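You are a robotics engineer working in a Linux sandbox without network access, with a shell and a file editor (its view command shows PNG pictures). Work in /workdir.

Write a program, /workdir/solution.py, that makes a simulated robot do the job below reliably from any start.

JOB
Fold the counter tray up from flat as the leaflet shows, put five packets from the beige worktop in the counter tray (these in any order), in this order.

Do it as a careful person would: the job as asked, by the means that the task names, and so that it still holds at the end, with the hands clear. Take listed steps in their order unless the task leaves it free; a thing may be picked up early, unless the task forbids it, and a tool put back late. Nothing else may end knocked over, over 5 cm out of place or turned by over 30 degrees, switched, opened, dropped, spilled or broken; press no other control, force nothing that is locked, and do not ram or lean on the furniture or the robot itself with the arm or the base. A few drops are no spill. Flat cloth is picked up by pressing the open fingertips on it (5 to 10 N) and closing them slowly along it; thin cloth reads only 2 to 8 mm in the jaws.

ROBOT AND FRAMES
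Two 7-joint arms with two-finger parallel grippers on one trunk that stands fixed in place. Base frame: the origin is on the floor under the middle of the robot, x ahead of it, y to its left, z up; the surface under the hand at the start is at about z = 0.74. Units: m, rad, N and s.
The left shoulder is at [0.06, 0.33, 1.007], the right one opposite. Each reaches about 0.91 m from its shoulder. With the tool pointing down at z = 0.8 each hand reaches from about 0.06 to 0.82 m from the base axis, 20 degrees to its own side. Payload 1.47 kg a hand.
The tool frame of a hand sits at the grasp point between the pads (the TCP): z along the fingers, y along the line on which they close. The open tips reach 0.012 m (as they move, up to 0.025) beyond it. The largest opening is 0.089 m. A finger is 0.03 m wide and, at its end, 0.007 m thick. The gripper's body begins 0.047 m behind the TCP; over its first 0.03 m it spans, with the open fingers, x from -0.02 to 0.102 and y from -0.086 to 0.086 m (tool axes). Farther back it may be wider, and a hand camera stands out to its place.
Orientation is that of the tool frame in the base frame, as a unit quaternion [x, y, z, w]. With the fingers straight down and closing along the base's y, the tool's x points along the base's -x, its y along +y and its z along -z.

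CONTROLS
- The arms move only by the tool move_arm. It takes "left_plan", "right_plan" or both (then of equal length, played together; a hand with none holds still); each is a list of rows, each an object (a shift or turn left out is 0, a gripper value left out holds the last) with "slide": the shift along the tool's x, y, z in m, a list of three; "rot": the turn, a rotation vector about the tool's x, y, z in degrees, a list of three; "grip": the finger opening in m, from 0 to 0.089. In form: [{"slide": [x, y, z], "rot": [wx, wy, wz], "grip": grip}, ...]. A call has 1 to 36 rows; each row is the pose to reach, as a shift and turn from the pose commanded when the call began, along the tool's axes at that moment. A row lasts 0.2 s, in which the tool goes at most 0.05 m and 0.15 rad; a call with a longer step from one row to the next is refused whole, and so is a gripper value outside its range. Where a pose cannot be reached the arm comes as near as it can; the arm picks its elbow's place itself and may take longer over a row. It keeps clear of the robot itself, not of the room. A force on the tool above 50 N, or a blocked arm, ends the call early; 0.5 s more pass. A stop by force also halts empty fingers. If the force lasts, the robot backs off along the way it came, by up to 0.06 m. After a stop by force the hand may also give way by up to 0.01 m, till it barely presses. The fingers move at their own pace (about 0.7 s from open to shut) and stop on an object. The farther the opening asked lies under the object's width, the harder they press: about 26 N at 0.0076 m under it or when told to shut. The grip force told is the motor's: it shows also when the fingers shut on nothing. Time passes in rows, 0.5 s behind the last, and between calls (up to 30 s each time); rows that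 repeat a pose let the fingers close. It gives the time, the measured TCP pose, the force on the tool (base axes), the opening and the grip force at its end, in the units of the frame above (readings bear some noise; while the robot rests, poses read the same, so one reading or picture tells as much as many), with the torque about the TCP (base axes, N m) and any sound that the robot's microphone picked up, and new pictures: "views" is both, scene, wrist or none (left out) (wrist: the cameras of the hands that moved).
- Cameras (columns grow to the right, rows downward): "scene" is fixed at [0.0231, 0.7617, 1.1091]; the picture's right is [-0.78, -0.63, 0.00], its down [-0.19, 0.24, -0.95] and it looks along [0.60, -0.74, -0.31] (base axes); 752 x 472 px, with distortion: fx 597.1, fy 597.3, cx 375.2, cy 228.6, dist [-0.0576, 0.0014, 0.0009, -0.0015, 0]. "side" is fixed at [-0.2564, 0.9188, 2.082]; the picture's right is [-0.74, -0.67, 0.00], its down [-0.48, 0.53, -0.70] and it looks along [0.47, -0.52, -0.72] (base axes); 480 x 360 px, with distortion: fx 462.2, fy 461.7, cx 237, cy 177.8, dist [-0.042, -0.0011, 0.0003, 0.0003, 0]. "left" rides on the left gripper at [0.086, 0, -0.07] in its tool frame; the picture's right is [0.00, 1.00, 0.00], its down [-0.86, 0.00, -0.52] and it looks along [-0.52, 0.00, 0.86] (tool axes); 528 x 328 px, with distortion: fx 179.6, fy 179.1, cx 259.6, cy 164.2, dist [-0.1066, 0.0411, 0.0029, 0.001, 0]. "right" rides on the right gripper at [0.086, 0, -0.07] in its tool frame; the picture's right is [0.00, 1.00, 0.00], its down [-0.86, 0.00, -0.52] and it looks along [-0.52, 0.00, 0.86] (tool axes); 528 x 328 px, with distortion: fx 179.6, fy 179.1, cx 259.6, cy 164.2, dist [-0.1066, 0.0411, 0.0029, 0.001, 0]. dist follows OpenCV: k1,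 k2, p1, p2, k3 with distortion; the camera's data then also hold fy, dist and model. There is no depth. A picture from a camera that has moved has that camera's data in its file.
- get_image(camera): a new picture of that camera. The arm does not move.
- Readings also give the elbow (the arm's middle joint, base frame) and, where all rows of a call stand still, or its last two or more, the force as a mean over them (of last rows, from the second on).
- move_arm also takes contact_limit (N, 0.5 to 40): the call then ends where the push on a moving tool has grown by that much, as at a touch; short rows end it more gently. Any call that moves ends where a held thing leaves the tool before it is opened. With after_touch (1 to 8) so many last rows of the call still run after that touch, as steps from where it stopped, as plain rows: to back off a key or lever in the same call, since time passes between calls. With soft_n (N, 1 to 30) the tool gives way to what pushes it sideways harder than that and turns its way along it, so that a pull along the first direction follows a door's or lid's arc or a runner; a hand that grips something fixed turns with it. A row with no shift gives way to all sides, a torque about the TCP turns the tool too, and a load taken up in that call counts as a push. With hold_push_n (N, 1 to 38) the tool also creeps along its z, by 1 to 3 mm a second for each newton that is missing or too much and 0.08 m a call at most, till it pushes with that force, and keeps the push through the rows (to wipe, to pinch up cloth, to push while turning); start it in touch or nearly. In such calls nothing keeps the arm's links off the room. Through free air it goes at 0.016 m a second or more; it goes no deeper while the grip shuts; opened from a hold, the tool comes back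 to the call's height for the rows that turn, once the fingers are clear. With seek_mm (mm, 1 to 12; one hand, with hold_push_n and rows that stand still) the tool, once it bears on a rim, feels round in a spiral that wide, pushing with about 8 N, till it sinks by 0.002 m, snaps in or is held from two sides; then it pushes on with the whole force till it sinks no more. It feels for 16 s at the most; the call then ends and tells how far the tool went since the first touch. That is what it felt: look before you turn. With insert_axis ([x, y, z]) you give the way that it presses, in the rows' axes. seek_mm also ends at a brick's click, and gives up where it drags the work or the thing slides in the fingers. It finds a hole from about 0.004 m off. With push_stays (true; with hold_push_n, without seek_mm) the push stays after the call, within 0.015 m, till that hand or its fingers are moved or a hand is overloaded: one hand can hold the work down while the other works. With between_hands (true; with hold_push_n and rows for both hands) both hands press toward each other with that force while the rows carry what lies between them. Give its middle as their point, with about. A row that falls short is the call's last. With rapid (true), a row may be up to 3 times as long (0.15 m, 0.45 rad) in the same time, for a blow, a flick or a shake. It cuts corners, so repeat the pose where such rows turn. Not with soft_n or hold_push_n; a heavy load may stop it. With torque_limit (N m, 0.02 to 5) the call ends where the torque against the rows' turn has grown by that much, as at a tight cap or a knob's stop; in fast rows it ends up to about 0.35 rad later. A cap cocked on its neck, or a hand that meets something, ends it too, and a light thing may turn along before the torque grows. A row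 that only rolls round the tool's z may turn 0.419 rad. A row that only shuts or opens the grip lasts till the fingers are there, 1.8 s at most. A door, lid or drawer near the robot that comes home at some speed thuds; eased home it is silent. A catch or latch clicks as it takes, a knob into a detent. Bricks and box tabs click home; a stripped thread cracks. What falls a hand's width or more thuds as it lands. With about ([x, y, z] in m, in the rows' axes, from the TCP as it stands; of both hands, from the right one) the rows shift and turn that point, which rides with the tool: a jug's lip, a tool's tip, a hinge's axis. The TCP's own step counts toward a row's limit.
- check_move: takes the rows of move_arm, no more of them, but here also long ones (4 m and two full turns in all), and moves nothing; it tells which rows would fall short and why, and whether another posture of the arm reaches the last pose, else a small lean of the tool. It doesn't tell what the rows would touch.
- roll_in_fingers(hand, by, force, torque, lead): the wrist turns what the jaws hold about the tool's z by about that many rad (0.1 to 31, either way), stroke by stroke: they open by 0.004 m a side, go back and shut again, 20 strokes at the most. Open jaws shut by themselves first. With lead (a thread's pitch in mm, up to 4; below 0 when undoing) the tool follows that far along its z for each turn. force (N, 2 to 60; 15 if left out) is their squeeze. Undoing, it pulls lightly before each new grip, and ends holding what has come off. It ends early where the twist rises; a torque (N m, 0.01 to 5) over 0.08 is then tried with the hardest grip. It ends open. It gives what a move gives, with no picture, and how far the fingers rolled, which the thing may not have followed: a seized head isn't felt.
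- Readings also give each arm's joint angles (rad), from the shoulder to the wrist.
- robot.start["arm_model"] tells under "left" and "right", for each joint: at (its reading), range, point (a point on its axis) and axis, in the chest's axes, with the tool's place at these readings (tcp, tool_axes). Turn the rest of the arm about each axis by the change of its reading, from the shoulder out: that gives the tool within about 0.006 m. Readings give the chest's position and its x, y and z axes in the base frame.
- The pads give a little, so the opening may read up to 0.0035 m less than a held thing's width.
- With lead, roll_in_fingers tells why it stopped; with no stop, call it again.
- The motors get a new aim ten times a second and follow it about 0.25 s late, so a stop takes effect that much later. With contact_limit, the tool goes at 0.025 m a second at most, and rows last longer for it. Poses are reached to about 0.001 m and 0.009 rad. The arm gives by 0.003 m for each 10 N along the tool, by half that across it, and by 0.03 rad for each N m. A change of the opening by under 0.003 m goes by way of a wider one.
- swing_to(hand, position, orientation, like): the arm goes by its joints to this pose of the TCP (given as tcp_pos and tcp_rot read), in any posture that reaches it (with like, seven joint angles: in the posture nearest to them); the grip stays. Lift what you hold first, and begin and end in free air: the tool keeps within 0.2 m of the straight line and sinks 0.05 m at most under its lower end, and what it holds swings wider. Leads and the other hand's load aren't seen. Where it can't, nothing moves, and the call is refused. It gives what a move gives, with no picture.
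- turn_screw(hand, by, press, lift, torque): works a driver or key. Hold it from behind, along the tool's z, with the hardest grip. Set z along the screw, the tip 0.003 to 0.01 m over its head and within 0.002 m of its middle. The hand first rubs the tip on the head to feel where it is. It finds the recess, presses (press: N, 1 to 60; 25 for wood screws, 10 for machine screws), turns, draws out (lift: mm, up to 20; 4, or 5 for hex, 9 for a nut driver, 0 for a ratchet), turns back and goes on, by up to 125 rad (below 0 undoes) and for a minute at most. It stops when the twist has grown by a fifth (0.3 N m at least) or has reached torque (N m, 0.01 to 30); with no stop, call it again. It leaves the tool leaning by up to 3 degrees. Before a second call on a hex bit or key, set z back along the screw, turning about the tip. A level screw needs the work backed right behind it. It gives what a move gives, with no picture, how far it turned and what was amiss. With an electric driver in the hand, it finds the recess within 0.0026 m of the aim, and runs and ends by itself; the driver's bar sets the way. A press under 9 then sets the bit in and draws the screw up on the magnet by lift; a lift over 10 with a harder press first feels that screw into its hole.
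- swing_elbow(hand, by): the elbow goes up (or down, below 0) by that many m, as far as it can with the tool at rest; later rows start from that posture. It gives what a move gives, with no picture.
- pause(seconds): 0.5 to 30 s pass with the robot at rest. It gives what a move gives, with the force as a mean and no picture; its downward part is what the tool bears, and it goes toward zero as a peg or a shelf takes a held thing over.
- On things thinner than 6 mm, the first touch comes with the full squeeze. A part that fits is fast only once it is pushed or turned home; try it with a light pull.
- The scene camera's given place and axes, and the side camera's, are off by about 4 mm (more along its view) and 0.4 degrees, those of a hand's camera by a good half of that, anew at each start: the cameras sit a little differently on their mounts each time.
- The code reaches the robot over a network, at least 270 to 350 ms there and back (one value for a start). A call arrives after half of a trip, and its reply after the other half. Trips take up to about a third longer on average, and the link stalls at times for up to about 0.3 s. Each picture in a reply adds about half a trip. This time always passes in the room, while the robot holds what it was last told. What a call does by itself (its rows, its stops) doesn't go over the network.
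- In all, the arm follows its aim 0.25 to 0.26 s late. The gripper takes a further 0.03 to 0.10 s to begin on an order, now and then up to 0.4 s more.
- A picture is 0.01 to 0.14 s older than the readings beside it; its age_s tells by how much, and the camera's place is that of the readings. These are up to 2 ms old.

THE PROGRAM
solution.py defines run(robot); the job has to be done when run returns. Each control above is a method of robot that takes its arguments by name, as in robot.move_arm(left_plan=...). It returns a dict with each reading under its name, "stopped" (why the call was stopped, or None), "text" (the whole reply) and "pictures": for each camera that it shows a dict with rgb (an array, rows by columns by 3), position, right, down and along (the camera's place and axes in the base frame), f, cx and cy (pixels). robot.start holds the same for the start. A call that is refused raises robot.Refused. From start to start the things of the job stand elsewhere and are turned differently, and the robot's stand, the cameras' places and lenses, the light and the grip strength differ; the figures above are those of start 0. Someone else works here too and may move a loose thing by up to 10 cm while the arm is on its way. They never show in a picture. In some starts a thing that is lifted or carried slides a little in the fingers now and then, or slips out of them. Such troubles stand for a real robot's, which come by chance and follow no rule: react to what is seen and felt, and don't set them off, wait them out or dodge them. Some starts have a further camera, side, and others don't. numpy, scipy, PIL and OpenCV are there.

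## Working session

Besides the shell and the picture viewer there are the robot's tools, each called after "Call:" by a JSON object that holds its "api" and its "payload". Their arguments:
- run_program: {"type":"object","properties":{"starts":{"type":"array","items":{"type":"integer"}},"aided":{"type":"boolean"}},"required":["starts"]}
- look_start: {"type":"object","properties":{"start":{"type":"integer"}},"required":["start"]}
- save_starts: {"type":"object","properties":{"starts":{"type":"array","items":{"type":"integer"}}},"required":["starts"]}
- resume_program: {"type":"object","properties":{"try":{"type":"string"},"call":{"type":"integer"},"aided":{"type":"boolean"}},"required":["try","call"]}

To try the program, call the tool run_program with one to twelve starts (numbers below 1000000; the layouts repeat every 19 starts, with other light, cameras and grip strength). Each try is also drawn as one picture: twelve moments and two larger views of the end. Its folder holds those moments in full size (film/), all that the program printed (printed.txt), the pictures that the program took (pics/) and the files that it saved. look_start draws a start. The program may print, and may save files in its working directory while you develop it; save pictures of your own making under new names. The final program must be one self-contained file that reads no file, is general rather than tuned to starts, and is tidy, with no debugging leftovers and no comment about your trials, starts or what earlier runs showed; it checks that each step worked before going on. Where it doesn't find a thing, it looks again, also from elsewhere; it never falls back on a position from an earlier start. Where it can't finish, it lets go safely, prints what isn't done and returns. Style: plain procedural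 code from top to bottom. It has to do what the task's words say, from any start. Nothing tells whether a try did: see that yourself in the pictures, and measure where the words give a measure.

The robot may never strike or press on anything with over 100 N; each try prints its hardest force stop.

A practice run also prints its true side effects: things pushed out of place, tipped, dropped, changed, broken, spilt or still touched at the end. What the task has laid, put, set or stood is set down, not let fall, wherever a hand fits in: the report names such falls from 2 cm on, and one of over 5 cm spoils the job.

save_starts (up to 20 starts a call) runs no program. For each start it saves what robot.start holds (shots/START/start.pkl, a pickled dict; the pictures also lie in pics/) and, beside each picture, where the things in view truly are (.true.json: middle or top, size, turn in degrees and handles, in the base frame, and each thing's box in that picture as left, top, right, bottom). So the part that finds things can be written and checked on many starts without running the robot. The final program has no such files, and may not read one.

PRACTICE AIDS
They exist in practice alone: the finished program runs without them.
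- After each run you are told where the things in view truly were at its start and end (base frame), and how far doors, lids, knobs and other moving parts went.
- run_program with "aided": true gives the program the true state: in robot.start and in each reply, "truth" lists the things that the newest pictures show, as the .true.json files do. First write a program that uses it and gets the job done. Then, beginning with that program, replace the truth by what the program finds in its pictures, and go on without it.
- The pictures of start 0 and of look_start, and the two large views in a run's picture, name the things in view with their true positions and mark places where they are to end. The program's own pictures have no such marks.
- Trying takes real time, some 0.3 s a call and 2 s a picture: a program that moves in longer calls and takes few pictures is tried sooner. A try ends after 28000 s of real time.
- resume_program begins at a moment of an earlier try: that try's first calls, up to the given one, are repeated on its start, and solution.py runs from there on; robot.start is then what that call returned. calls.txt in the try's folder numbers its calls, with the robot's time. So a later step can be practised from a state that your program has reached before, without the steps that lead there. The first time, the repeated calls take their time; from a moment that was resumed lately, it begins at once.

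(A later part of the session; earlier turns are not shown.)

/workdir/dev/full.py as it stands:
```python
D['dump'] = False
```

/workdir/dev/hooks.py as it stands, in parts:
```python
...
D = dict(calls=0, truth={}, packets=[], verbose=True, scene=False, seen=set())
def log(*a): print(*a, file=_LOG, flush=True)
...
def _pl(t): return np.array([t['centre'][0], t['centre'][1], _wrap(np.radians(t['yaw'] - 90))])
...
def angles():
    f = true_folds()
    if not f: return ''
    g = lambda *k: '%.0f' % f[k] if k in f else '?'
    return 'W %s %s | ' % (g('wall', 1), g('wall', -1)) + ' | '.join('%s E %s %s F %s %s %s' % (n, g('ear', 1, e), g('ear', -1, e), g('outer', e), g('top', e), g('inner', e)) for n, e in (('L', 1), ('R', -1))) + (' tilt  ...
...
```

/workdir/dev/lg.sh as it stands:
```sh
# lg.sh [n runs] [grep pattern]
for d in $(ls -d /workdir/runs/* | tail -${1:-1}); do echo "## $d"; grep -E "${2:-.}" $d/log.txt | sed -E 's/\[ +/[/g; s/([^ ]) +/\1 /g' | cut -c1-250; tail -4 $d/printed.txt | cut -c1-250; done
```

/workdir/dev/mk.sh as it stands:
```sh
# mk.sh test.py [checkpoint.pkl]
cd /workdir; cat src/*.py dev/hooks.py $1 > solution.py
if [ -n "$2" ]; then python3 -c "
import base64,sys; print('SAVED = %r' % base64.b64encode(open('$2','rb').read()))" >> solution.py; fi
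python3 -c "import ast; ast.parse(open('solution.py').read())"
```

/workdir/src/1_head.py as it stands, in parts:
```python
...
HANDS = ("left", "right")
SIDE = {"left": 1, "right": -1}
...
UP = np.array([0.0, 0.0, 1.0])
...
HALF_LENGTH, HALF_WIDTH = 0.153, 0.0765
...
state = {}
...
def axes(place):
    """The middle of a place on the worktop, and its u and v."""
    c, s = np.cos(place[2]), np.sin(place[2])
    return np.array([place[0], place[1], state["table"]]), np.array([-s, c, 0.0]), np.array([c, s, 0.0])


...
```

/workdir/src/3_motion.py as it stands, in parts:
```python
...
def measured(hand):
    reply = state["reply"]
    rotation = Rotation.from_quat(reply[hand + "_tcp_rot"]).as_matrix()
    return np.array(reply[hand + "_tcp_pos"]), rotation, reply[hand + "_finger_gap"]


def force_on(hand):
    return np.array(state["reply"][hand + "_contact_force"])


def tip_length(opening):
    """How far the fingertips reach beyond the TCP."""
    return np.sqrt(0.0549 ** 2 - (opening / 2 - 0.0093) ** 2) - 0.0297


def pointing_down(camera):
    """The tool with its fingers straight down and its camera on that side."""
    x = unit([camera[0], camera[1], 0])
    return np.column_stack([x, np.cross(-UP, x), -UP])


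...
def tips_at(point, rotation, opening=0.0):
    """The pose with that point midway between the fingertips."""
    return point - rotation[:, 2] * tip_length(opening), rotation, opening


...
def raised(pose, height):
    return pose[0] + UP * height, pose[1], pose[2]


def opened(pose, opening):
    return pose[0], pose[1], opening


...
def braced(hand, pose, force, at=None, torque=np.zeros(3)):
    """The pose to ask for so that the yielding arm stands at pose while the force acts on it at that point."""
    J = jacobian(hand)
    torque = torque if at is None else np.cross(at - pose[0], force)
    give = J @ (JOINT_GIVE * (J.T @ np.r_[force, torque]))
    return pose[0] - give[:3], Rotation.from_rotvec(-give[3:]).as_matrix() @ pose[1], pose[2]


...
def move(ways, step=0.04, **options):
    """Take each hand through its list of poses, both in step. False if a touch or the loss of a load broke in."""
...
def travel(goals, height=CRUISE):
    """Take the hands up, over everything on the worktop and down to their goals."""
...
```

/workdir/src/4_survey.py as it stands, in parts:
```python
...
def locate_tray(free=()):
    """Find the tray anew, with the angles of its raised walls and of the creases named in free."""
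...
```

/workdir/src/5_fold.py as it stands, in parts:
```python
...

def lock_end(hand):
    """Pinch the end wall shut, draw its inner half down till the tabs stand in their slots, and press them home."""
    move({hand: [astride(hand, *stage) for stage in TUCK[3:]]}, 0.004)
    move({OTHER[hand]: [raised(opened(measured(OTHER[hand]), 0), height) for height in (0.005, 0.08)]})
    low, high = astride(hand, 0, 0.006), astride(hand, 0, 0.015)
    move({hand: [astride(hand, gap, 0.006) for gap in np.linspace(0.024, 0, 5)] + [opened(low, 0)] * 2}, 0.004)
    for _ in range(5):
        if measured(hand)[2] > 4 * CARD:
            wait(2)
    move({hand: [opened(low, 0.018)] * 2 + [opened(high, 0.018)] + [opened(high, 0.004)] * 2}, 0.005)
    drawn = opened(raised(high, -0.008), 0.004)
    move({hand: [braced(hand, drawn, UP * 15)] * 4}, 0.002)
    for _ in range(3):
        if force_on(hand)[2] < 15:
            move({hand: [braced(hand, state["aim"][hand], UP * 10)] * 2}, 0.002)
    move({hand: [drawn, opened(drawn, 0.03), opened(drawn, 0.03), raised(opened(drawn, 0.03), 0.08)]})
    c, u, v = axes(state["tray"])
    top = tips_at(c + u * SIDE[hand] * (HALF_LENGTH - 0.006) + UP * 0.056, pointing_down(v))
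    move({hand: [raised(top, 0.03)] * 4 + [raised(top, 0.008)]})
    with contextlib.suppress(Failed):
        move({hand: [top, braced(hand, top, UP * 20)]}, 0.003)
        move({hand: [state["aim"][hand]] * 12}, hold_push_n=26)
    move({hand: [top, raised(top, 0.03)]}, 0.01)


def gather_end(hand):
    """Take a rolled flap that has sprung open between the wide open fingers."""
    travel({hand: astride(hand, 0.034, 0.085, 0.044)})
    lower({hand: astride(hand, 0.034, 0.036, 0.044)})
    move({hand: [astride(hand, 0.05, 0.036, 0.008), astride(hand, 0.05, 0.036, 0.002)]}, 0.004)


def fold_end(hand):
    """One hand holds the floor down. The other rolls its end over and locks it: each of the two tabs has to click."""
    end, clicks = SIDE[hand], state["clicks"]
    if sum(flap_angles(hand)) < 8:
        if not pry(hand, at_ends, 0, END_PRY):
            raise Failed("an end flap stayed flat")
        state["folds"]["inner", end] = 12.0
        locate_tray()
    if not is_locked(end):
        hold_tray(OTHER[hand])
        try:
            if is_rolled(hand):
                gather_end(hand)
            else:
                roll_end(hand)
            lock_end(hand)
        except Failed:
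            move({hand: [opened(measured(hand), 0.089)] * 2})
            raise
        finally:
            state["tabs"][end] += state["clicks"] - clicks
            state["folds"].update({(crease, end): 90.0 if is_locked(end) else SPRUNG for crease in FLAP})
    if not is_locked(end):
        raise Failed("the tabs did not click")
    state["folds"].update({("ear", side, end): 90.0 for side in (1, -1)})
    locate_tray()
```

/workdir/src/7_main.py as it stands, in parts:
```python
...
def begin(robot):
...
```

```bash
cd /workdir && for f in runs/08[6-9]_*/log.txt runs/090_*/log.txt; do echo "## $f"; grep -E 'lock_end:(5|9|1[0-9]|2[0-9]) |heard.*click|== fold_end' $f | sed -E 's/ +/ /g; s/lock_end//; s/ \| [lr] e f.*//; s/== fold_end.*\| L/== L/' | awk '/click/{print "   CLICK", $0; next} /==/{print; next} {if ($0 ~ /g[89]\.[0-9]\// || $0 ~ /g1[0-3]\.[0-9]\//) printf "%s; ", $0}' | cut -c1-330; done | head -150
```

```text
## runs/086_start3/log.txt
   CLICK  heard click, click
 411 :10 l e[-0.7 4.7 11.8] f[0 1 19] g9.7/17; == L E 90 90 F 90 94 85 | R E 94 89 F 0 -0 0 call 425 t=875
   CLICK  heard click, click
 480 :10 l e f[1 1 13] g0.0/22 | r e[4.6 3. 11. ] f[0 1 19] g9.4/16 W 86 86 | L E 90 90 F 90 94 85 | R E 90 90 F 90 81 100; == L E 90 90 F 90 94 85 | R E 90 90 F 90 94 86 call 493 t=982
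## runs/087_start1/log.txt
## runs/087_start4/log.txt
   CLICK  heard click, click
 280 :10 l e[-1. 6.3 16.3] f[-2 -1 22] g9.7/19; == L E 90 90 F 90 94 85 | R E 91 87 F 0 -0 -0 call 288 t=634
   CLICK  heard click, click
 323 :10 l e f[-1 2 14] g0.0/22 | r e[2.6 3.1 10.9] f[-4 -3 24] g9.4/20 ; == L E 90 90 F 90 94 85 | R E 90 90 F 90 92 87 call 332 t=734
## runs/087_start5/log.txt
   CLICK  heard click, click
 241 :10 l e[-1.2 6.1 16.1] f[-1 0 22] g9.1/19; == L E 90 90 F 90 94 85 | R E 91 88 F 0 -0 0 call 249 t=533
## runs/087_start6/log.txt
   CLICK  heard click, click
 268 :10 l e[-1.4 4.2 8.1] f[1 1 16] g9.6/11; == L E 90 90 F 89 91 88 | R E 91 87 F 1 0 0 call 276 t=573
   CLICK  heard click, click
 313 :10 l e f[-2 0 14] g0.0/14 | r e[2.5 6.3 10.1] f[2 2 16] g9.9/12 ; == L E 90 90 F 89 91 88 | R E 90 90 F 90 94 85 call 321 t=668
## runs/088_start1/log.txt
 254 :5 l e[-1.7 0.2 -0.6] f[0 1 0] g9.4/20 ;  255 :9 l e[-0.7 0.5 0.6] f[-1 1 1] g9.4/12 ;    CLICK  heard click, click
 256 :11 l e[-2.8 6.4 13.9] f[0 0 20] g9.4/12 ; == L E 90 90 F 90 94 85 | R E 91 87 F 0 0 0 call 264 t=570
 300 :5 r e[0.5 0.3 2.6] f[-2 -2 6] g9.2/20 ;  301 :9 r e[-0.2 -0.1 1.3] f[0 0 0] g9.6/17 ;    CLICK  heard click, click
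 302 :11 r e[2. 6.1 16.6] f[-2 -4 26] g9.6/17 ; == L E 90 90 F 90 94 86 | R E 90 90 F 90 95 84 call 310 t=668
## runs/088_start10/log.txt
 183 :5 l e[-0.6 0.1 -0.8] f[0 0 0] g9.2/20 ;  184 :9 l e[-0. 0.1 -0.9] f[0 0 0] g9.2/19 ;    CLICK  heard click, click
 185 :11 l e[-3.5 2.8 9.7] f[3 -1 22] g9.8/19 ; == L E 90 90 F 90 94 85 | R E 89 88 F 0 -0 0 call 193 t=436
 227 :5 r e[-0.5 0.2 -0.5] f[0 0 1] g9.4/18 ;  228 :9 r e[-0.7 0.7 -0.1] f[0 0 0] g9.4/19 ;    CLICK  heard click, click
 229 :11 r e[-0.3 6.5 14.7] f[0 -3 23] g9.4/19 ; == L E 90 90 F 90 94 85 | R E 90 90 F 90 95 84 call 237 t=533
## runs/088_start5/log.txt
 223 :5 l e[1.2 0.4 0.2] f[0 0 2] g9.1/22 ;  224 :9 l e[0.4 0.9 -0.8] f[-1 0 1] g9.1/19 ;    CLICK  heard click, click
 225 :11 l e[-1. 6.6 15.1] f[1 -3 23] g9.1/19 ; == L E 90 90 F 90 95 84 | R E 91 86 F 0 -0 0 call 233 t=506
 268 :5 r e[-0. 1. -1.1] f[0 0 0] g9.3/20 ;  269 :9 r e[0.1 1.2 -0.2] f[0 0 0] g9.3/20 ;    CLICK  heard click, click
 270 :11 r e[2.6 6.5 12. ] f[0 -1 20] g9.3/16 ; == L E 90 90 F 90 95 85 | R E 90 90 F 90 95 84 call 278 t=602
## runs/088_start7/log.txt
 224 :5 l e[-0.2 -0.6 0.7] f[0 0 0] g9.2/27 ;  225 :9 l e[-0.3 -1.1 1.2] f[0 1 0] g9.2/20 ;    CLICK  heard click, click
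 226 :11 l e[-1.7 4.4 11.9] f[0 -2 22] g9.7/16 ; == L E 90 90 F 90 94 85 | R E 94 84 F 0 0 0 call 235 t=517
 270 :5 r e[0.7 0.7 1.7] f[0 0 3] g8.8/19 ;  271 :9 r e[0.8 0.4 0.1] f[-1 1 1] g9.7/19 ;    CLICK  heard click, click
 272 :11 r e[5.3 4.1 13.5] f[-2 -2 25] g9.7/20 ; == L E 90 90 F 90 94 85 | R E 90 90 F 90 93 86 call 280 t=617
## runs/088_start8/log.txt
 218 :5 l e[0.2 -0.7 -0.8] f[0 0 0] g9.2/18 ;  219 :9 l e[0.9 0.8 -1.7] f[-1 0 0] g9.5/14 ;    CLICK  heard click, click
 220 :11 l e[-3.8 3.8 8.7] f[-1 0 16] g9.1/11 ; == L E 90 90 F 90 95 84 | R E 90 88 F 0 -0 -0 call 228 t=489
 262 :5 r e[-0.1 1.5 0.1] f[0 -1 -1] g9.2/17 ;  263 :9 r e[0.2 0.7 -0.5] f[0 0 0] g9.6/14 ;    CLICK  heard click, click
 264 :11 r e[1.9 5.9 8.8] f[0 -1 15] g9.3/12 ; == L E 90 90 F 90 95 84 | R E 90 90 F 90 95 84 call 272 t=584
## runs/088_start9/log.txt
 267 :5 l e[-0.3 0.6 0.9] f[0 0 1] g9.1/19 ;  268 :9 l e[0.8 -0.1 0.7] f[0 0 1] g9.6/18 ;    CLICK  heard click, click
 269 :11 l e[1.8 4.5 12.8] f[0 -3 23] g9.6/19 ; == L E 90 90 F 90 95 84 | R E 88 88 F 0 0 0 call 277 t=575
 315 :5 r e[1.4 -0.7 -2.4] f[-1 1 0] g9.1/22 ;  316 :9 r e[-1.2 0. -0.1] f[-1 0 0] g9.1/15 ;  317 :11 r e[-0.2 -0.3 2.9] f[0 0 4] g9.1/15 ;    CLICK  heard click, click
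== L E 90 90 F 90 95 84 | R E 90 90 F 90 94 86 call 325 t=679
## runs/089_start11/log.txt
 276 :5 l e[0.6 0.1 -0.8] f[0 0 0] g9.2/15 ;  277 :9 l e[0.8 0.3 0.4] f[0 0 1] g9.2/19 ;    CLICK  heard click, click
 278 :11 l e[-0.8 6.5 16. ] f[-2 -2 25] g9.2/20 ; == L E 90 90 F 90 93 86 | R E 90 87 F 0 0 -0 call 287 t=614
 322 :5 r e[-0.7 0.6 1.4] f[0 1 4] g9.3/21 ;  323 :9 r e[-1.2 0.9 -0.4] f[0 0 0] g9.6/19 ;    CLICK  heard click, click
 324 :11 r e[2.2 5.3 13.6] f[0 -2 22] g9.2/18 ; == L E 90 90 F 90 93 86 | R E 90 90 F 90 95 84 call 332 t=711
## runs/089_start12/log.txt
 254 :5 l e[0.2 1.3 -0.1] f[-1 0 0] g9.2/20 ;  255 :9 l e[0.3 0.6 0.9] f[0 -1 0] g9.2/20 ;  256 :11 l e[-1.2 4.5 14.4] f[0 -1 21] g9.4/19 ;    CLICK  heard click, click
== L E 90 90 F 90 94 86 | R E 92 85 F 0 0 0 call 264 t=562
 298 :5 r e[0.2 1.1 -0.1] f[0 0 0] g9.4/19 ;  299 :9 r e[-0.5 0.7 -1.4] f[-1 -1 0] g9.4/19 ;    CLICK  heard click, click
 300 :11 r e[3.4 3.9 12.3] f[-4 -3 25] g9.5/19 ; == L E 90 90 F 90 94 86 | R E 90 90 F 90 95 84 call 308 t=658
## runs/089_start13/log.txt
 272 :5 l e[-0.3 -0.7 0.2] f[0 1 0] g9.3/28 ;  273 :9 l e[0.2 -0.9 0.7] f[0 -1 -1] g9.3/14 ;  274 :11 l e[-0.2 -0. 1.8] f[0 0 2] g9.3/14 ;  335 :5 l e[1. -0.8 -1.5] f[0 0 0] g9.3/21 ;  336 :9 l e[0.1 0.3 -1.4] f[1 0 0] g9.3/19 ;  337 :11 l e[-2.7 4.8 12.4] f[1 -2 23] g9.3/20 ;    CLICK  heard click, click
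== L E 90 90 F 90 93 86 | R E 90 87 F 0 0 0 call 345 t=693
 381 :5 r e[-0.9 0.2 1.9] f[0 -3 4] g9.1/23 ;  382 :9 r e[-0.4 0.9 1.4] f[0 0 1] g9.7/20 ;    CLICK  heard click, click
 383 :11 r e[-0.2 5. 13.3] f[-1 -3 24] g9.7/19 ; == L E 90 90 F 90 93 86 | R E 90 90 F 90 95 85 call 392 t=788
## runs/089_start14/log.txt
 242 :5 l e[0.4 0.5 -0.6] f[0 0 0] g8.9/15 ;  243 :9 l e[0.4 0.7 0.3] f[0 0 0] g8.9/19 ;    CLICK  heard click, click
 244 :11 l e[-2.3 5.2 11.8] f[1 -4 25] g8.9/19 ; == L E 90 90 F 90 94 85 | R E 91 89 F 1 -0 0 call 252 t=548
 289 :5 r e[-0.6 -1. -0.5] f[-1 -1 1] g9.3/18 ;  290 :9 r e[0.6 -0.5 -0.9] f[0 0 0] g9.4/19 ;    CLICK  heard click, click
 291 :11 r e[3.1 4.7 14.3] f[0 -3 25] g9.4/19 ; == L E 90 90 F 90 94 85 | R E 90 90 F 90 94 85 call 299 t=648
## runs/089_start15/log.txt
 241 :5 l e[0.6 -0.3 -0.5] f[-1 -1 0] g9.2/22 ;  242 :9 l e[0.5 0.2 -0.8] f[1 0 0] g9.2/20 ;    CLICK  heard click, click
 243 :11 l e[-1. 6.6 15.6] f[0 -2 23] g9.2/19 ; == L E 90 90 F 90 95 85 | R E 88 88 F 0 -0 0 call 252 t=533
 288 :5 r e[-1. 1.8 0.2] f[0 -1 0] g9.1/22 ;  289 :9 r e[-0.4 1.1 -0.3] f[0 0 0] g9.1/19 ;    CLICK  heard click, click
 290 :11 r e[2.4 4.5 12.2] f[-1 -3 21] g9.8/19 ; == L E 90 90 F 90 94 85 | R E 90 90 F 90 94 85 call 298 t=632
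## runs/089_start16/log.txt
 226 :5 l e[-0.2 0.3 0.1] f[0 0 0] g9.2/20 ;  227 :9 l e[-0.2 0.3 0.4] f[0 1 0] g9.2/19 ;    CLICK  heard click, click
 228 :11 l e[0. 6.3 15.2] f[-1 -1 22] g9.2/19 ; == L E 90 90 F 90 94 85 | R E 90 87 F 0 0 0 call 236 t=518
 272 :5 r e[-0.2 0.8 -0. ] f[0 0 1] g9.4/22 ;  273 :9 r e[0. 1.1 -0.4] f[-1 0 0] g9.4/19 ;    CLICK  heard click, click
 274 :11 r e[3.2 4. 8.1] f[-1 -1 18] g9.4/15 ; == L E 90 90 F 90 94 85 | R E 90 90 F 90 94 85 call 282 t=615
## runs/089_start17/log.txt
 250 :5 l e[-1.3 0.1 -1.6] f[0 0 0] g9.0/20 ;  251 :9 l e[0.1 0.5 -0.5] f[1 1 0] g9.0/20 ;    CLICK  heard click, click
 252 :11 l e[-4.3 4.5 12.9] f[4 -3 27] g9.0/20 ; == L E 90 90 F 90 94 85 | R E 90 86 F 0 0 0 call 260 t=541
 294 :5 r e[0. 0.9 -0.3] f[-1 0 4] g9.2/28 ;  295 :9 r e[0.3 0.4 -0.8] f[-1 0 1] g9.2/20 ;    CLICK  heard click, click
 296 :11 r e[0.2 5.4 10.1] f[0 -4 25] g9.2/20 ; == L E 90 90 F 90 94 85 | R E 90 90 F 90 95 85 call 304 t=638
## runs/089_start18/log.txt
 251 :5 l e[-0.3 -1.5 -1.1] f[0 0 0] g9.1/10 ;  252 :9 l e[0. -1.1 -1.3] f[0 0 0] g9.1/12 ;  253 :11 l e[-0.7 0.2 3.7] f[0 -2 7] g9.1/12 ;    CLICK  heard click, click
== L E 90 90 F 90 94 85 | R E 91 88 F 0 0 0 call 261 t=557
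 297 :5 r e[1.2 1.8 1.3] f[0 0 0] g9.2/18 ;  298 :9 r e[0.8 1.8 1. ] f[0 1 0] g9.4/12 ;    CLICK  heard click, click
 299 :11 r e[4. 7.1 13.8] f[-1 2 16] g9.2/12 ; == L E 90 90 F 90 94 85 | R E 90 90 F 90 95 85 call 307 t=655
## runs/090_start0/log.txt
 227 :5 l e[-0.6 0.7 -0.3] f[0 -1 1] g9.2/23 ;  228 :9 l e[-0.3 0.5 0.6] f[0 0 0] g9.2/18 ;  229 :11 l e[0.7 3.5 7.7] f[0 -3 11] g9.2/18 ;  230 :14 l e[1.1 7.7 13. ] f[1 4 17] g9.2/18 ;    CLICK  heard click, click
== L E 90 90 F 90 94 85 | R E 88 87 F 0 0 0 call 238 t=503
 271 :5 r e[-0.4 0.7 0.4] f[0 1 1] g9.0/15 ;  272 :9 r e[-0.8 0.8 0.1] f[-1 0 -1] g9.5/15 ;    CLICK  heard click, click
 273 :11 r e[3. 2.4 10.2] f[-3 -1 23] g9.0/15 ; == L E 90 90 F 90 94 85 | R E 90 90 F 90 94 85 call 281 t=594
## runs/090_start12/log.txt
 252 :5 l e[-1.1 1.6 -0.7] f[0 1 0] g9.3/20 ;  253 :9 l e[-1.4 1.7 -0.2] f[0 -1 0] g9.3/20 ;  254 :11 l e[-3.2 6.1 13.5] f[0 -2 22] g9.3/19 ;    CLICK  heard click, click
== L E 90 90 F 90 93 86 | R E 91 87 F 0 0 0 call 262 t=564
 299 :5 r e[-0.8 -1.9 -0.6] f[0 1 2] g9.4/18 ;  300 :9 r e[0.7 1.7 1. ] f[0 1 1] g9.6/18 ;    CLICK  heard click, click
 301 :11 r e[5. 5.8 13.4] f[-3 -2 25] g9.6/17 ; == L E 90 90 F 90 93 86 | R E 90 90 F 90 94 85 call 309 t=664
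## runs/090_start2/log.txt
 249 :5 l e[-0.8 0.7 0.8] f[1 0 1] g9.3/14 ;  250 :9 l e[-0.8 0.8 0.4] f[1 0 0] g9.3/20 ;    CLICK  heard click, click
 251 :11 l e[-4.4 5.2 14.1] f[3 -4 27] g9.3/20 ; == L E 90 90 F 90 95 85 | R E 90 88 F 0 0 0 call 259 t=558
 293 :5 r e[1.6 0.9 0.2] f[0 1 0] g9.0/15 ;  294 :9 r e[2. 0.8 -0.4] f[0 0 -1] g9.4/16 ;    CLICK  heard click, click
 295 :11 r e[2.2 5. 11.3] f[0 0 20] g9.4/16 ; == L E 90 90 F 90 94 85 | R E 90 90 F 90 95 85 call 303 t=656
## runs/090_start3/log.txt
 248 :5 l e[-0.9 0.5 -0.4] f[0 1 -1] g8.8/28 ;  249 :9 l e[-0.7 0.8 -1. ] f[0 1 -1] g8.8/20 ;  250 :11 l e[-1.3 2.4 1.9] f[1 -2 7] g8.8/19 ;  251 :14 l e[-1.5 5.5 5.9] f[0 0 11] g8.8/20 ;  252 :14 l e[-1.9 8.2 10. ] f[1 3 16] g8.8/20 ;    CLICK  heard click, click
== L E 90 90 F 90 81 98 | R E 93 86 F 0 0 0 call 260 t=554
 295 :5 r e[0.8 0.8 0.2] f[-1 1 0] g9.2/14 ;  296 :9 r e[0.8 0.8 0.1] f[0 0 0] g9.2/20 ;    CLICK  heard click, click
 297 :11 r e[5.6 4. 10.9] f[0 0 18] g9.2/17 ; == L E 90 90 F 90 81 98 | R E 90 90 F 90 94 85 call 305 t=653
```

```bash
cd /workdir && ls runs/090_start3/*.pkl; cat dev/t.py | head -40; sed -n 245,256p runs/090_start3/calls.txt | cut -c1-260; sed -n 120,137p runs/090_start3/log.txt | cut -c1-200
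```

```text
runs/090_start3/cp_12.pkl
runs/090_start3/cp_166.pkl
runs/090_start3/cp_169.pkl
runs/090_start3/cp_190.pkl
runs/090_start3/cp_212.pkl
runs/090_start3/cp_260.pkl
runs/090_start3/cp_305.pkl
runs/090_start3/cp_378.pkl
runs/090_start3/cp_70.pkl
runs/090_start3/inside_378.pkl
D['stop_after'] = 9; D['scene'] = True
_p2 = persist
def persist(step, arguments, tries): return _p2(step, arguments, 1)
245 521.9 s move_arm
246 525.5 s move_arm
247 527.2 s move_arm
248 530.1 s move_arm
249 533.1 s move_arm
250 536.2 s move_arm
251 537.8 s move_arm
252 539.5 s move_arm
253 541.5 s move_arm
254 543.4 s move_arm
255 545.7 s move_arm
256 548.9 s move_arm
  confirmed err [ 0.4  0.1 -0.1] share 1.00 sd [0.2 0.3 0.1]
   217 lower:2 l e[1.5 -1.2 -1. ] f[0 -1 0] g56.1/0 | r e[-0.3 1.7 1. ] f[0 0 0] g56.0/0 
  felt {'l': np.float64(-1.0), 'r': np.float64(-1.1)}
   222 pry:7 l e[2.1 1.7 2.2] f[4 0 5] g57.4/3 | r e[-2.  1.6 1.3] f[-4 0 5] g57.0/3 
   223 play:1 l e[11.4 1.4 2.6] f[14 0 7] g59.3/8 | r e[-6.2 1.7 -0. ] f[-11  1  6] g58.3/7 
   224 play:1 l e[8.3 2. 3.5] f[11 0 8] g62.9/7 | r e[-4.8 1.9 0.9] f[-9 2 7] g58.3/6 
   225 play:1 l e[1.3 2. -0.6] f[2 0 0] g64.3/2 | r e[0.2 3.2 3.5] f[-2 2 9] g56.6/2 
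   226 pry:13 l e[-1.6 1.2 -0.8] f[0 0 1] g79.8/0 | r e[0.7 1.5 1.1] f[0 0 0] g79.8/0 
  located 229 [509  26 -24] err [ 1.1 -0.8 -0.2] share 1.00 sd [0.3 0.3 0.1] wall-1=82 wall1=83 || W 83 83 | L E 89 86 F 0 1 13 | R E 94 86 F 0 -0 0
  confirmed err [ 1.2 -0.5 -0.2] share 1.00 sd [0.5 0.4 0.2]
   232 lower:2 r e[-0.1 0.5 0.1] f[0 -1 0] g0.1/21 
   233 hold_tray:8 r e[2. 2.5 3.7] f[1 0 6] g0.1/22 
   234 hold_tray:11 r e[3.6 3.5 7.4] f[3 2 9] g0.1/22 
   235 hold_tray:11 r e[5.2 4.5 9.5] f[1 1 15] g0.1/22 
   236 hold_tray:11 r e[4.4 3.9 8.4] f[2 0 13] g0.1/22 
  confirmed err [ 0.5 -0.  -0.2] share 1.00 sd [0.5 0.4 0.2]
   239 lower:2 l e[-0.5 1.5 -0.4] f[1 0 0] g55.5/0 | r e f[2 0 13] g0.1/22 
   240 roll_end:9 l e[-0.6 1.9 -0. ] f[-1 0 -1] g55.5/0 | r e f[2 0 13] g0.1/22 
```

```bash
cd /workdir && cat > dev/t.py <<'E'
def run(robot):
    begin(robot)
    hand = 'left'
    state['tray'] = np.array([0.501, 0.020, np.radians(-24)])
    def show(tag):
        state['robot'].get_image(camera='scene')
        p, R, g = measured(hand); T = D['truth']['counter tray']
        log(tag, 'tip h %.1f' % (1000 * (p[2] + R[2, 2] * tip_length(g) - 0.74)), 'gap %.1f' % (g * 1000), 'F', force_on(hand), angles(), T['centre'], T['tilt'], [(n[13:], t['centre'][2]) for n, t in D['truth'].items() if 'left' in n and 'wall' in n])
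    state['aim'] = {h: measured(h) for h in HANDS}
    show('start')
    low = opened(measured(hand), 0); state['aim'][hand] = low
    high = raised(low, 0.009)
    move({hand: [opened(low, 0.018)] * 2}); show('opened')
    move({hand: [opened(high, 0.018)]}, 0.005); show('raised')
    move({hand: [opened(high, 0.004)] * 2}); show('pinched')
    drawn = opened(raised(high, -0.008), 0.004)
    log('asked', 1000 * (braced(hand, drawn, UP * 15)[0] - drawn[0]))
    move({hand: [braced(hand, drawn, UP * 15)] * 4}, 0.002); show('drawn')
E
sh dev/mk.sh dev/t.py runs/090_start3/cp_212.pkl
```

```text
(no output)
```

Call:
{"api": "resume_program", "payload": {"try": "090_start3", "call": 248, "aided": true}}

```text
start 3: the program ran to its end; ended at 542 s after 10 calls; force stops 0; side effects: counter tray is still touched; counter tray left side is still touched; counter tray left inner is still touched; picture: runs/091_start3/film.png
truly, at the start (base frame, m): counter tray middle [0.597, 0.04, 0.741], turned -113.0 degrees; packet middle [0.455, 0.416, 0.76], turned -97.0 degrees; counter tray inside top [0.6, 0.039, 0.743], turned -113.0 degrees; packet middle [0.553, 0.356, 0.76], turned -106.0 degrees; packet middle [0.565, -0.295, 0.76], turned -85.0 degrees; packet middle [0.472, -0.268, 0.76], turned -111.0 degrees; packet middle [0.695, 0.38, 0.76], turned -88.0 degrees; counter tray left front ear middle [0.574, 0.25, 0.741], turned to 0.0 degrees (shut 90.0, open 0.0); counter tray left inner wall middle [0.689, 0.261, 0.741], turned to 0.0 degrees (shut 90.0, open 0.0); counter tray left wall top middle [0.677, 0.234, 0.741], turned to 0.0 degrees (shut 90.0, open 0.0); counter tray left outer wall middle [0.666, 0.206, 0.741], turned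 to 0.0 degrees (shut 90.0, open 0.0); counter tray right front ear middle [0.432, -0.091, 0.741], turned to 0.0 degrees (shut 90.0, open 0.0); counter tray front wall middle [0.501, 0.08, 0.741], turned to 0.0 degrees (shut 90.0, open 0.0); counter tray right outer wall middle [0.527, -0.126, 0.741], turned to 0.0 degrees (shut 90.0, open 0.0); counter tray right wall top middle [0.516, -0.153, 0.741], turned to 0.0 degrees (shut 90.0, open 0.0); counter tray right inner wall middle [0.505, -0.181, 0.741], turned to 0.0 degrees (shut 90.0, open 0.0)
truly, at the end (base frame, m): counter tray middle [0.503, 0.026, 0.742], turned -114.0 degrees; packet middle [0.566, -0.324, 0.76], turned -86.0 degrees; counter tray inside top [0.507, 0.024, 0.743], turned -114.0 degrees; packet middle [0.474, -0.343, 0.76], turned -111.0 degrees; packet middle [0.455, 0.416, 0.76], turned -97.0 degrees; packet middle [0.695, 0.38, 0.76], turned -88.0 degrees; packet middle [0.553, 0.356, 0.76], turned -106.0 degrees; counter tray left outer wall middle [0.566, 0.166, 0.768], turned to 90.0 degrees (shut 90.0, open 0.0); counter tray left inner wall middle [0.564, 0.16, 0.771], turned to 109.7 degrees (shut 90.0, open 0.0); counter tray left wall top middle [0.565, 0.163, 0.796], turned to 70.4 degrees (shut 90.0, open 0.0); counter tray left back ear middle [0.605, 0.145, 0.769], turned to 89.7 degrees (shut 90.0, open 0.0); counter tray left front ear middle [0.525, 0.181, 0.769], turned to 89.7 degrees (shut 90.0, open 0.0); counter tray right back ear middle [0.482, -0.127, 0.77], turned to 92.8 degrees (shut 90.0, open 0.0); counter tray right front ear middle [0.4, -0.095, 0.77], turned to 85.6 degrees (shut 90.0, open 0.0); counter tray right outer wall middle [0.429, -0.138,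 0.742], turned to -0.0 degrees (shut 90.0, open 0.0); counter tray back wall middle [0.574, -0.006, 0.768], turned to 86.1 degrees (shut 90.0, open 0.0)
truly, parts that move: counter tray left front ear turns from 90 (shut) to 0 (open) degrees: 0 at the start, -20.6 to 148.2 on the way, 89.7 at the end; counter tray left inner wall turns from 90 (shut) to 0 (open) degrees: 0 at the start, 0 to 110.7 on the way, 109.7 at the end; counter tray left wall top turns from 90 (shut) to 0 (open) degrees: 0 at the start, 0 to 97.3 on the way, 70.4 at the end; counter tray left outer wall turns from 90 (shut) to 0 (open) degrees: 0 at the start, -0.1 to 92.2 on the way, 90 at the end; counter tray right front ear turns from 90 (shut) to 0 (open) degrees: 0 at the start, -20.6 to 148.9 on the way, 85.6 at the end; counter tray front wall turns from 90 (shut) to 0 (open) degrees: 0 at the start, 0 to 145.1 on the way, 82.6 at the end; counter tray right outer wall turns from 90 (shut) to 0 (open) degrees: 0 at the start, 0 to 0.6 on the way, -0 at the end; counter tray right wall top turns from 90 (shut) to 0 (open) degrees: 0 at the start, 0 to 0 on the way, 0 at the end
```

```bash
cd /workdir && sh dev/lg.sh 1
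```

```text
## /workdir/runs/091_start3
start tip h 5.7 gap 9.0 F [0.3 0. 0.8] W 86 ? | L E 90 90 F 90 69 111 | R E 93 86 F 1 ? ? [0.507, 0.025, 0.744] 0 [('left outer wall', 0.771), ('left inner wall', 0.774), ('left wall top', 0.799)]
   215 run:12 l e[0.1 0.1 0. ] f[0 -1 1] g18.8/2 
opened tip h 5.5 gap 18.8 F [-0.4 0.5 0.7] W 86 ? | L E 90 90 F 89 70 100 | R E 93 86 F 0 -0 ? [0.509, 0.029, 0.742] 0 [('left outer wall', 0.769), ('left inner wall', 0.772), ('left wall top', 0.797)]
   217 run:13 l e[-0.2 -0.2 -0.4] f[0 0 -1] g18.8/1 
raised tip h 14.1 gap 18.8 F [0.6 0.2 -0.7] W 86 ? | L E 90 90 F 89 70 100 | R E 93 86 F 0 0 ? tilt 1 [0.509, 0.029, 0.747] 1 [('left outer wall', 0.778), ('left inner wall', 0.781), ('left wall top', 0.805)]
   219 run:14 l e[-0.1 -0.2 -0.1] f[-1 1 1] g9.2/20 
pinched tip h 14.6 gap 9.2 F [0.2 -1. 0.8] W 86 ? | L E 90 90 F 90 70 110 | R E 93 86 F -0 0 ? [0.507, 0.025, 0.752] 0 [('left outer wall', 0.78), ('left inner wall', 0.782), ('left wall top', 0.807)]
asked [-4. 2.3 -6.2]
   221 run:17 l e[-1.1 0.9 2.6] f[0 1 5] g9.2/20 
drawn tip h 3.1 gap 9.2 F [0.6 -0.6 4.8] W 86 ? | L E 90 90 F 90 70 110 | R E 93 86 F -0 0 ? [0.503, 0.026, 0.742] 0 [('left outer wall', 0.768), ('left inner wall', 0.771), ('left wall top', 0.796)]
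```

```bash
cd /workdir && cat > dev/t.py <<'E'
def run(robot):
    begin(robot)
    hand = 'left'
    def show(tag):
        state['robot'].get_image(camera='scene')
        p, R, g = measured(hand); T = D['truth']['counter tray']; c, u, v = axes(_pl(T))
        tip = p + R[:, 2] * tip_length(g)
        log(tag, 'tip u %.1f v %.1f h %.1f' % (1000 * (tip - c) @ u, 1000 * (tip - c) @ v, 1000 * (tip - c)[2]), 'gap %.1f' % (g * 1000), 'F', force_on(hand), angles(), T['centre'], T['tilt'])
    state['aim'] = {h: opened(measured(h), 0) for h in HANDS}
    show('start')
    state['tray'] = _pl(D['truth']['counter tray'])
    c, u, v = axes(state['tray'])
    for inset, dv in ((0.006, 0), (0.010, 0), (0.010, 0.035), (0.010, -0.035)):
        top = tips_at(c + u * SIDE[hand] * (HALF_LENGTH - inset) + v * dv + UP * 0.056, pointing_down(v))
        move({hand: [raised(top, 0.03)] * 2 + [raised(top, 0.008)]})
        move({hand: [top, braced(hand, top, UP * 20)]}, 0.003)
        move({hand: [state["aim"][hand]] * 12}, hold_push_n=26)
        show('pressed %s %s' % (inset, dv))
        move({hand: [top, raised(top, 0.03)]}, 0.01)
        show('   after')
E
sh dev/mk.sh dev/t.py runs/090_start3/cp_260.pkl
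```

```text
(no output)
```

Call:
{"api": "resume_program", "payload": {"try": "090_start3", "call": 257, "aided": true}}

```text
start 3: the program crashed; ended at 588 s after 23 calls; force stops 1, the hardest at 50 N; side effects: counter tray left roll is still touched; picture: runs/092_start3/film.png
truly, at the start (base frame, m): counter tray middle [0.597, 0.04, 0.741], turned -113.0 degrees; packet middle [0.455, 0.416, 0.76], turned -97.0 degrees; counter tray inside top [0.6, 0.039, 0.743], turned -113.0 degrees; packet middle [0.553, 0.356, 0.76], turned -106.0 degrees; packet middle [0.565, -0.295, 0.76], turned -85.0 degrees; packet middle [0.472, -0.268, 0.76], turned -111.0 degrees; packet middle [0.695, 0.38, 0.76], turned -88.0 degrees; counter tray left front ear middle [0.574, 0.25, 0.741], turned to 0.0 degrees (shut 90.0, open 0.0); counter tray left inner wall middle [0.689, 0.261, 0.741], turned to 0.0 degrees (shut 90.0, open 0.0); counter tray left wall top middle [0.677, 0.234, 0.741], turned to 0.0 degrees (shut 90.0, open 0.0); counter tray left outer wall middle [0.666, 0.206, 0.741], turned to 0.0 degrees (shut 90.0, open 0.0); counter tray right front ear middle [0.432, -0.091, 0.741], turned to 0.0 degrees (shut 90.0, open 0.0); counter tray front wall middle [0.501, 0.08, 0.741], turned to 0.0 degrees (shut 90.0, open 0.0); counter tray right outer wall middle [0.527, -0.126, 0.741], turned to 0.0 degrees (shut 90.0, open 0.0); counter tray right wall top middle [0.516, -0.153, 0.741], turned to 0.0 degrees (shut 90.0, open 0.0); counter tray right inner wall middle [0.505, -0.181, 0.741], turned to 0.0 degrees (shut 90.0, open 0.0)
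truly, at the end (base frame, m): counter tray middle [0.508, 0.02, 0.742], turned -115.0 degrees; packet middle [0.566, -0.324, 0.76], turned -86.0 degrees; counter tray inside top [0.512, 0.018, 0.743], turned -115.0 degrees; packet middle [0.474, -0.343, 0.76], turned -111.0 degrees; packet middle [0.455, 0.416, 0.76], turned -97.0 degrees; packet middle [0.695, 0.38, 0.76], turned -88.0 degrees; packet middle [0.553, 0.356, 0.76], turned -106.0 degrees; counter tray left front ear middle [0.531, 0.175, 0.769], turned to 89.6 degrees (shut 90.0, open 0.0); counter tray left wall top middle [0.571, 0.157, 0.794], turned to 95.0 degrees (shut 90.0, open 0.0); counter tray left inner wall middle [0.57, 0.154, 0.768], turned to 85.4 degrees (shut 90.0, open 0.0); counter tray left outer wall middle [0.572, 0.16, 0.768], turned to 89.5 degrees (shut 90.0, open 0.0); counter tray left back ear middle [0.611, 0.138, 0.769], turned to 89.6 degrees (shut 90.0, open 0.0); counter tray right back ear middle [0.486, -0.133, 0.769], turned to 92.8 degrees (shut 90.0, open 0.0); counter tray right front ear middle [0.404, -0.1, 0.769], turned to 85.6 degrees (shut 90.0, open 0.0); counter tray right outer wall middle [0.433, -0.143, 0.742], turned to -0.0 degrees (shut 90.0, open 0.0); counter tray front wall middle [0.437, 0.053, 0.768], turned to 86.1 degrees (shut 90.0, open 0.0)
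truly, parts that move: counter tray left front ear turns from 90 (shut) to 0 (open) degrees: 0 at the start, 0 to 90 on the way, 89.6 at the end; counter tray left inner wall turns from 90 (shut) to 0 (open) degrees: 0 at the start, 0 to 110.7 on the way, 85.4 at the end; counter tray left wall top turns from 90 (shut) to 0 (open) degrees: 0 at the start, 0 to 95 on the way, 95 at the end; counter tray left outer wall turns from 90 (shut) to 0 (open) degrees: 0 at the start, 0 to 90.4 on the way, 89.5 at the end; counter tray right front ear turns from 90 (shut) to 0 (open) degrees: 0 at the start, 0 to 85.9 on the way, 85.6 at the end; counter tray front wall turns from 90 (shut) to 0 (open) degrees: 0 at the start, 0 to 86.1 on the way, 86.1 at the end; counter tray right outer wall turns from 90 (shut) to 0 (open) degrees: 0 at the start, 0 to 0.6 on the way, -0 at the end; counter tray right wall top turns from 90 (shut) to 0 (open) degrees: 0 at the start, 0 to 0 on the way, 0 at the end
Traceback (most recent call last):
  File "solution.py", line 1436, in run
    move({hand: [state["aim"][hand]] * 12}, hold_push_n=26)
    ~~~~^^^^^^^^^^^^^^^^^^^^^^^^^^^^^^^^^^^^^^^^^^^^^^^^^^^
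  File "solution.py", line 1350, in move
    try: return _move(ways, step, **options)
                ~~~~~^^^^^^^^^^^^^^^^^^^^^^^
  File "solution.py", line 526, in move
    raise Failed(stopped)
<run_path>.Failed: stopped in row 4 (left hand): the force on the tool passed its limit at 50 N (the readings are from after the stop); the commanded pose is now the measured one
```

```bash
cd /workdir && sh dev/lg.sh 1 'tip|heard|STOP'
```

```text
## /workdir/runs/092_start3
start tip u 156.8 v 3.2 h 78.5 gap 0.3 F [-0.2 0.1 0.1] W 86 ? | L E 90 90 F 90 81 98 | R E 93 86 F 0 ? ? [0.503, 0.017, 0.741] 0
pressed 0.006 0 tip u 146.5 v -1.0 h 54.8 gap 0.3 F [-5.4 0.7 25.6] W 86 ? | L E 90 90 F 90 94 87 | R E 93 86 F 0 ? ? [0.502, 0.017, 0.741] 0
   after tip u 146.3 v -1.0 h 79.9 gap 0.3 F [0.3 0.2 0.1] W 86 ? | L E 90 90 F 90 93 86 | R E 93 86 F 0 ? ? [0.504, 0.016, 0.741] 0
pressed 0.01 0 tip u 143.4 v -1.7 h 53.2 gap 0.3 F [-5.4 1.2 27. ] W 86 ? | L E 90 90 F 90 95 86 | R E 93 86 F 0 ? ? [0.503, 0.017, 0.741] 0
   after tip u 141.2 v -2.2 h 79.9 gap 0.3 F [0.1 -0.3 0.3] W 86 86 | L E 90 90 F 90 94 86 | R E 93 86 F 0 ? ? [0.506, 0.016, 0.741] 0
pressed 0.01 0.035 tip u 143.9 v 31.0 h 53.4 gap 0.3 F [-3.9 2.3 26.3] W 86 86 | L E 90 90 F 90 95 86 | R E 93 86 F 0 ? ? [0.505, 0.016, 0.741] 0
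   after tip u 144.6 v 28.8 h 81.4 gap 0.3 F [-1. 0.6 -0.1] W 86 86 | L E 90 90 F 90 94 85 | R E 93 86 F 0 ? ? [0.507, 0.015, 0.741] 0
      STOP 283 stopped in row 4 (left hand): the force on the tool passed its limit at 50 N (the readings are from after the stop); the commanded
                ~~~~~^^^^^^^^^^^^^^^^^^^^^^^
  File "solution.py", line 526, in move
    raise Failed(stopped)
<run_path>.Failed: stopped in row 4 (left hand): the force on the tool passed its limit at 50 N (the readings are from after the stop); the commanded pose is now the measured one
```

```bash
cd /workdir && python3 - <<'E'
s=open('src/5_fold.py').read()
old=s[s.index("    for _ in range(3):\n        if force_on(hand)[2] < 15:"):s.index("def gather_end")]
new='''    move({hand: [drawn, opened(drawn, 0.03), opened(drawn, 0.03), raised(opened(drawn, 0.03), 0.08)]})


def press_end(hand):
    """Press on the top of the end wall with the shut fingertips, so that its tabs go home."""
    c, u, v = axes(state["tray"])
    top = tips_at(c + u * SIDE[hand] * (HALF_LENGTH - 0.006) + UP * 0.056, pointing_down(v))
    travel({hand: raised(top, 0.03)})
    move({hand: [raised(top, 0.03)] * 3 + [raised(top, 0.008)]})
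    with contextlib.suppress(Failed):
        move({hand: [top, braced(hand, top, UP * 20)]}, 0.003)
        move({hand: [state["aim"][hand]] * 12}, hold_push_n=26)
    move({hand: [top, raised(top, 0.03)]}, 0.01)


'''
s=s.replace(old,new)
s=s.replace('''"""Pinch the end wall shut, draw its inner half down till the tabs stand in their slots, and press them home."""''','''"""Pinch the end wall shut and draw its inner half down till the tabs stand in their slots."""''')
s=s.replace('''            lock_end(hand)
        except Failed:''','''            lock_end(hand)
            press_end(hand)
        except Failed:''')
s=s.replace('''    state["folds"].update({("ear", side, end): 90.0 for side in (1, -1)})
    locate_tray()''','''    state["folds"].update({("ear", side, end): 90.0 for side in (1, -1)})
    pressed, u, _ = axes(state["tray"])
    locate_tray()
    if abs((axes(state["tray"])[0] - pressed) @ u) > 0.004:
        press_end(hand)
        locate_tray()''')
open('src/5_fold.py','w').write(s)
E
for f in runs/08[89]_*/log.txt runs/090_*/log.txt; do echo $f $(grep -B200 '== fold_end' $f | grep -E 'located|== fold_end' | grep -B2 '== fold_end' | grep located | sed -E 's/.*located [0-9]+ (\[[^]]*\]).*/\1/' | tr -s ' '); done; sed -n 215,275p src/5_fold.py
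```

```text
runs/088_start1/log.txt [553 -51 -5] [553 -53 -5] [552 -52 -6] [554 -52 -5]
runs/088_start10/log.txt [509 -14 20] [509 -15 20] [509 -17 20] [509 -18 20]
runs/088_start5/log.txt [527 -87 -11] [527 -87 -11] [525 -87 -11] [524 -87 -11]
runs/088_start7/log.txt [457 47 -13] [459 45 -13] [459 47 -12] [459 48 -12]
runs/088_start8/log.txt [434 -43 12] [432 -43 11] [431 -42 11] [431 -42 11]
runs/088_start9/log.txt [467 129 -21] [470 129 -21] [470 129 -21] [470 130 -21]
runs/089_start11/log.txt [519 -22 -11] [520 -21 -12] [520 -19 -11] [520 -19 -11]
runs/089_start12/log.txt [520 -22 -19] [522 -22 -19] [522 -19 -19] [521 -19 -19]
runs/089_start13/log.txt [489 2 9] [490 2 8] [489 4 8] [489 4 8]
runs/089_start14/log.txt [451 102 9] [452 101 9] [450 103 9] [450 105 9]
runs/089_start15/log.txt [556 -22 -8] [556 -20 -8] [557 -19 -8] [557 -20 -8]
runs/089_start16/log.txt [496 11 -21] [496 11 -21] [496 12 -21] [494 13 -21]
runs/089_start17/log.txt [470 -69 14] [471 -70 14] [469 -68 14] [469 -68 14]
runs/089_start18/log.txt [548 102 1] [545 103 1] [543 104 1] [545 104 0]
runs/090_start0/log.txt [489 58 -23] [486 58 -23] [487 61 -23] [485 61 -23]
runs/090_start12/log.txt [524 -26 -20] [527 -27 -20] [527 -26 -20] [525 -25 -19]
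runs/090_start2/log.txt [476 3 10] [474 2 10] [473 4 10] [477 7 9]
runs/090_start3/log.txt [509 26 -24] [504 16 -24] [504 17 -24] [502 19 -24]
    low, high = astride(hand, 0, 0.006), astride(hand, 0, 0.015)
    move({hand: [astride(hand, gap, 0.006) for gap in np.linspace(0.024, 0, 5)] + [opened(low, 0)] * 2}, 0.004)
    for _ in range(5):
        if measured(hand)[2] > 4 * CARD:
            wait(2)
    move({hand: [opened(low, 0.018)] * 2 + [opened(high, 0.018)] + [opened(high, 0.004)] * 2}, 0.005)
    drawn = opened(raised(high, -0.008), 0.004)
    move({hand: [braced(hand, drawn, UP * 15)] * 4}, 0.002)
    move({hand: [drawn, opened(drawn, 0.03), opened(drawn, 0.03), raised(opened(drawn, 0.03), 0.08)]})


def press_end(hand):
    """Press on the top of the end wall with the shut fingertips, so that its tabs go home."""
    c, u, v = axes(state["tray"])
    top = tips_at(c + u * SIDE[hand] * (HALF_LENGTH - 0.006) + UP * 0.056, pointing_down(v))
    travel({hand: raised(top, 0.03)})
    move({hand: [raised(top, 0.03)] * 3 + [raised(top, 0.008)]})
    with contextlib.suppress(Failed):
        move({hand: [top, braced(hand, top, UP * 20)]}, 0.003)
        move({hand: [state["aim"][hand]] * 12}, hold_push_n=26)
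    move({hand: [top, raised(top, 0.03)]}, 0.01)


def gather_end(hand):
    """Take a rolled flap that has sprung open between the wide open fingers."""
    travel({hand: astride(hand, 0.034, 0.085, 0.044)})
    lower({hand: astride(hand, 0.034, 0.036, 0.044)})
    move({hand: [astride(hand, 0.05, 0.036, 0.008), astride(hand, 0.05, 0.036, 0.002)]}, 0.004)


def fold_end(hand):
    """One hand holds the floor down. The other rolls its end over and locks it: each of the two tabs has to click."""
    end, clicks = SIDE[hand], state["clicks"]
    if sum(flap_angles(hand)) < 8:
        if not pry(hand, at_ends, 0, END_PRY):
            raise Failed("an end flap stayed flat")
        state["folds"]["inner", end] = 12.0
        locate_tray()
    if not is_locked(end):
        hold_tray(OTHER[hand])
        try:
            if is_rolled(hand):
                gather_end(hand)
            else:
                roll_end(hand)
            lock_end(hand)
            press_end(hand)
        except Failed:
            move({hand: [opened(measured(hand), 0.089)] * 2})
            raise
        finally:
            state["tabs"][end] += state["clicks"] - clicks
            state["folds"].update({(crease, end): 90.0 if is_locked(end) else SPRUNG for crease in FLAP})
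    if not is_locked(end):
        raise Failed("the tabs did not click")
    state["folds"].update({("ear", side, end): 90.0 for side in (1, -1)})
    pressed, u, _ = axes(state["tray"])
    locate_tray()
    if abs((axes(state["tray"])[0] - pressed) @ u) > 0.004:
        press_end(hand)
        locate_tray()
```

```bash
cd /workdir && rm -rf src_bak6 && cp -r src src_bak6 && sh dev/mk.sh dev/full.py
```

```text
(no output)
```

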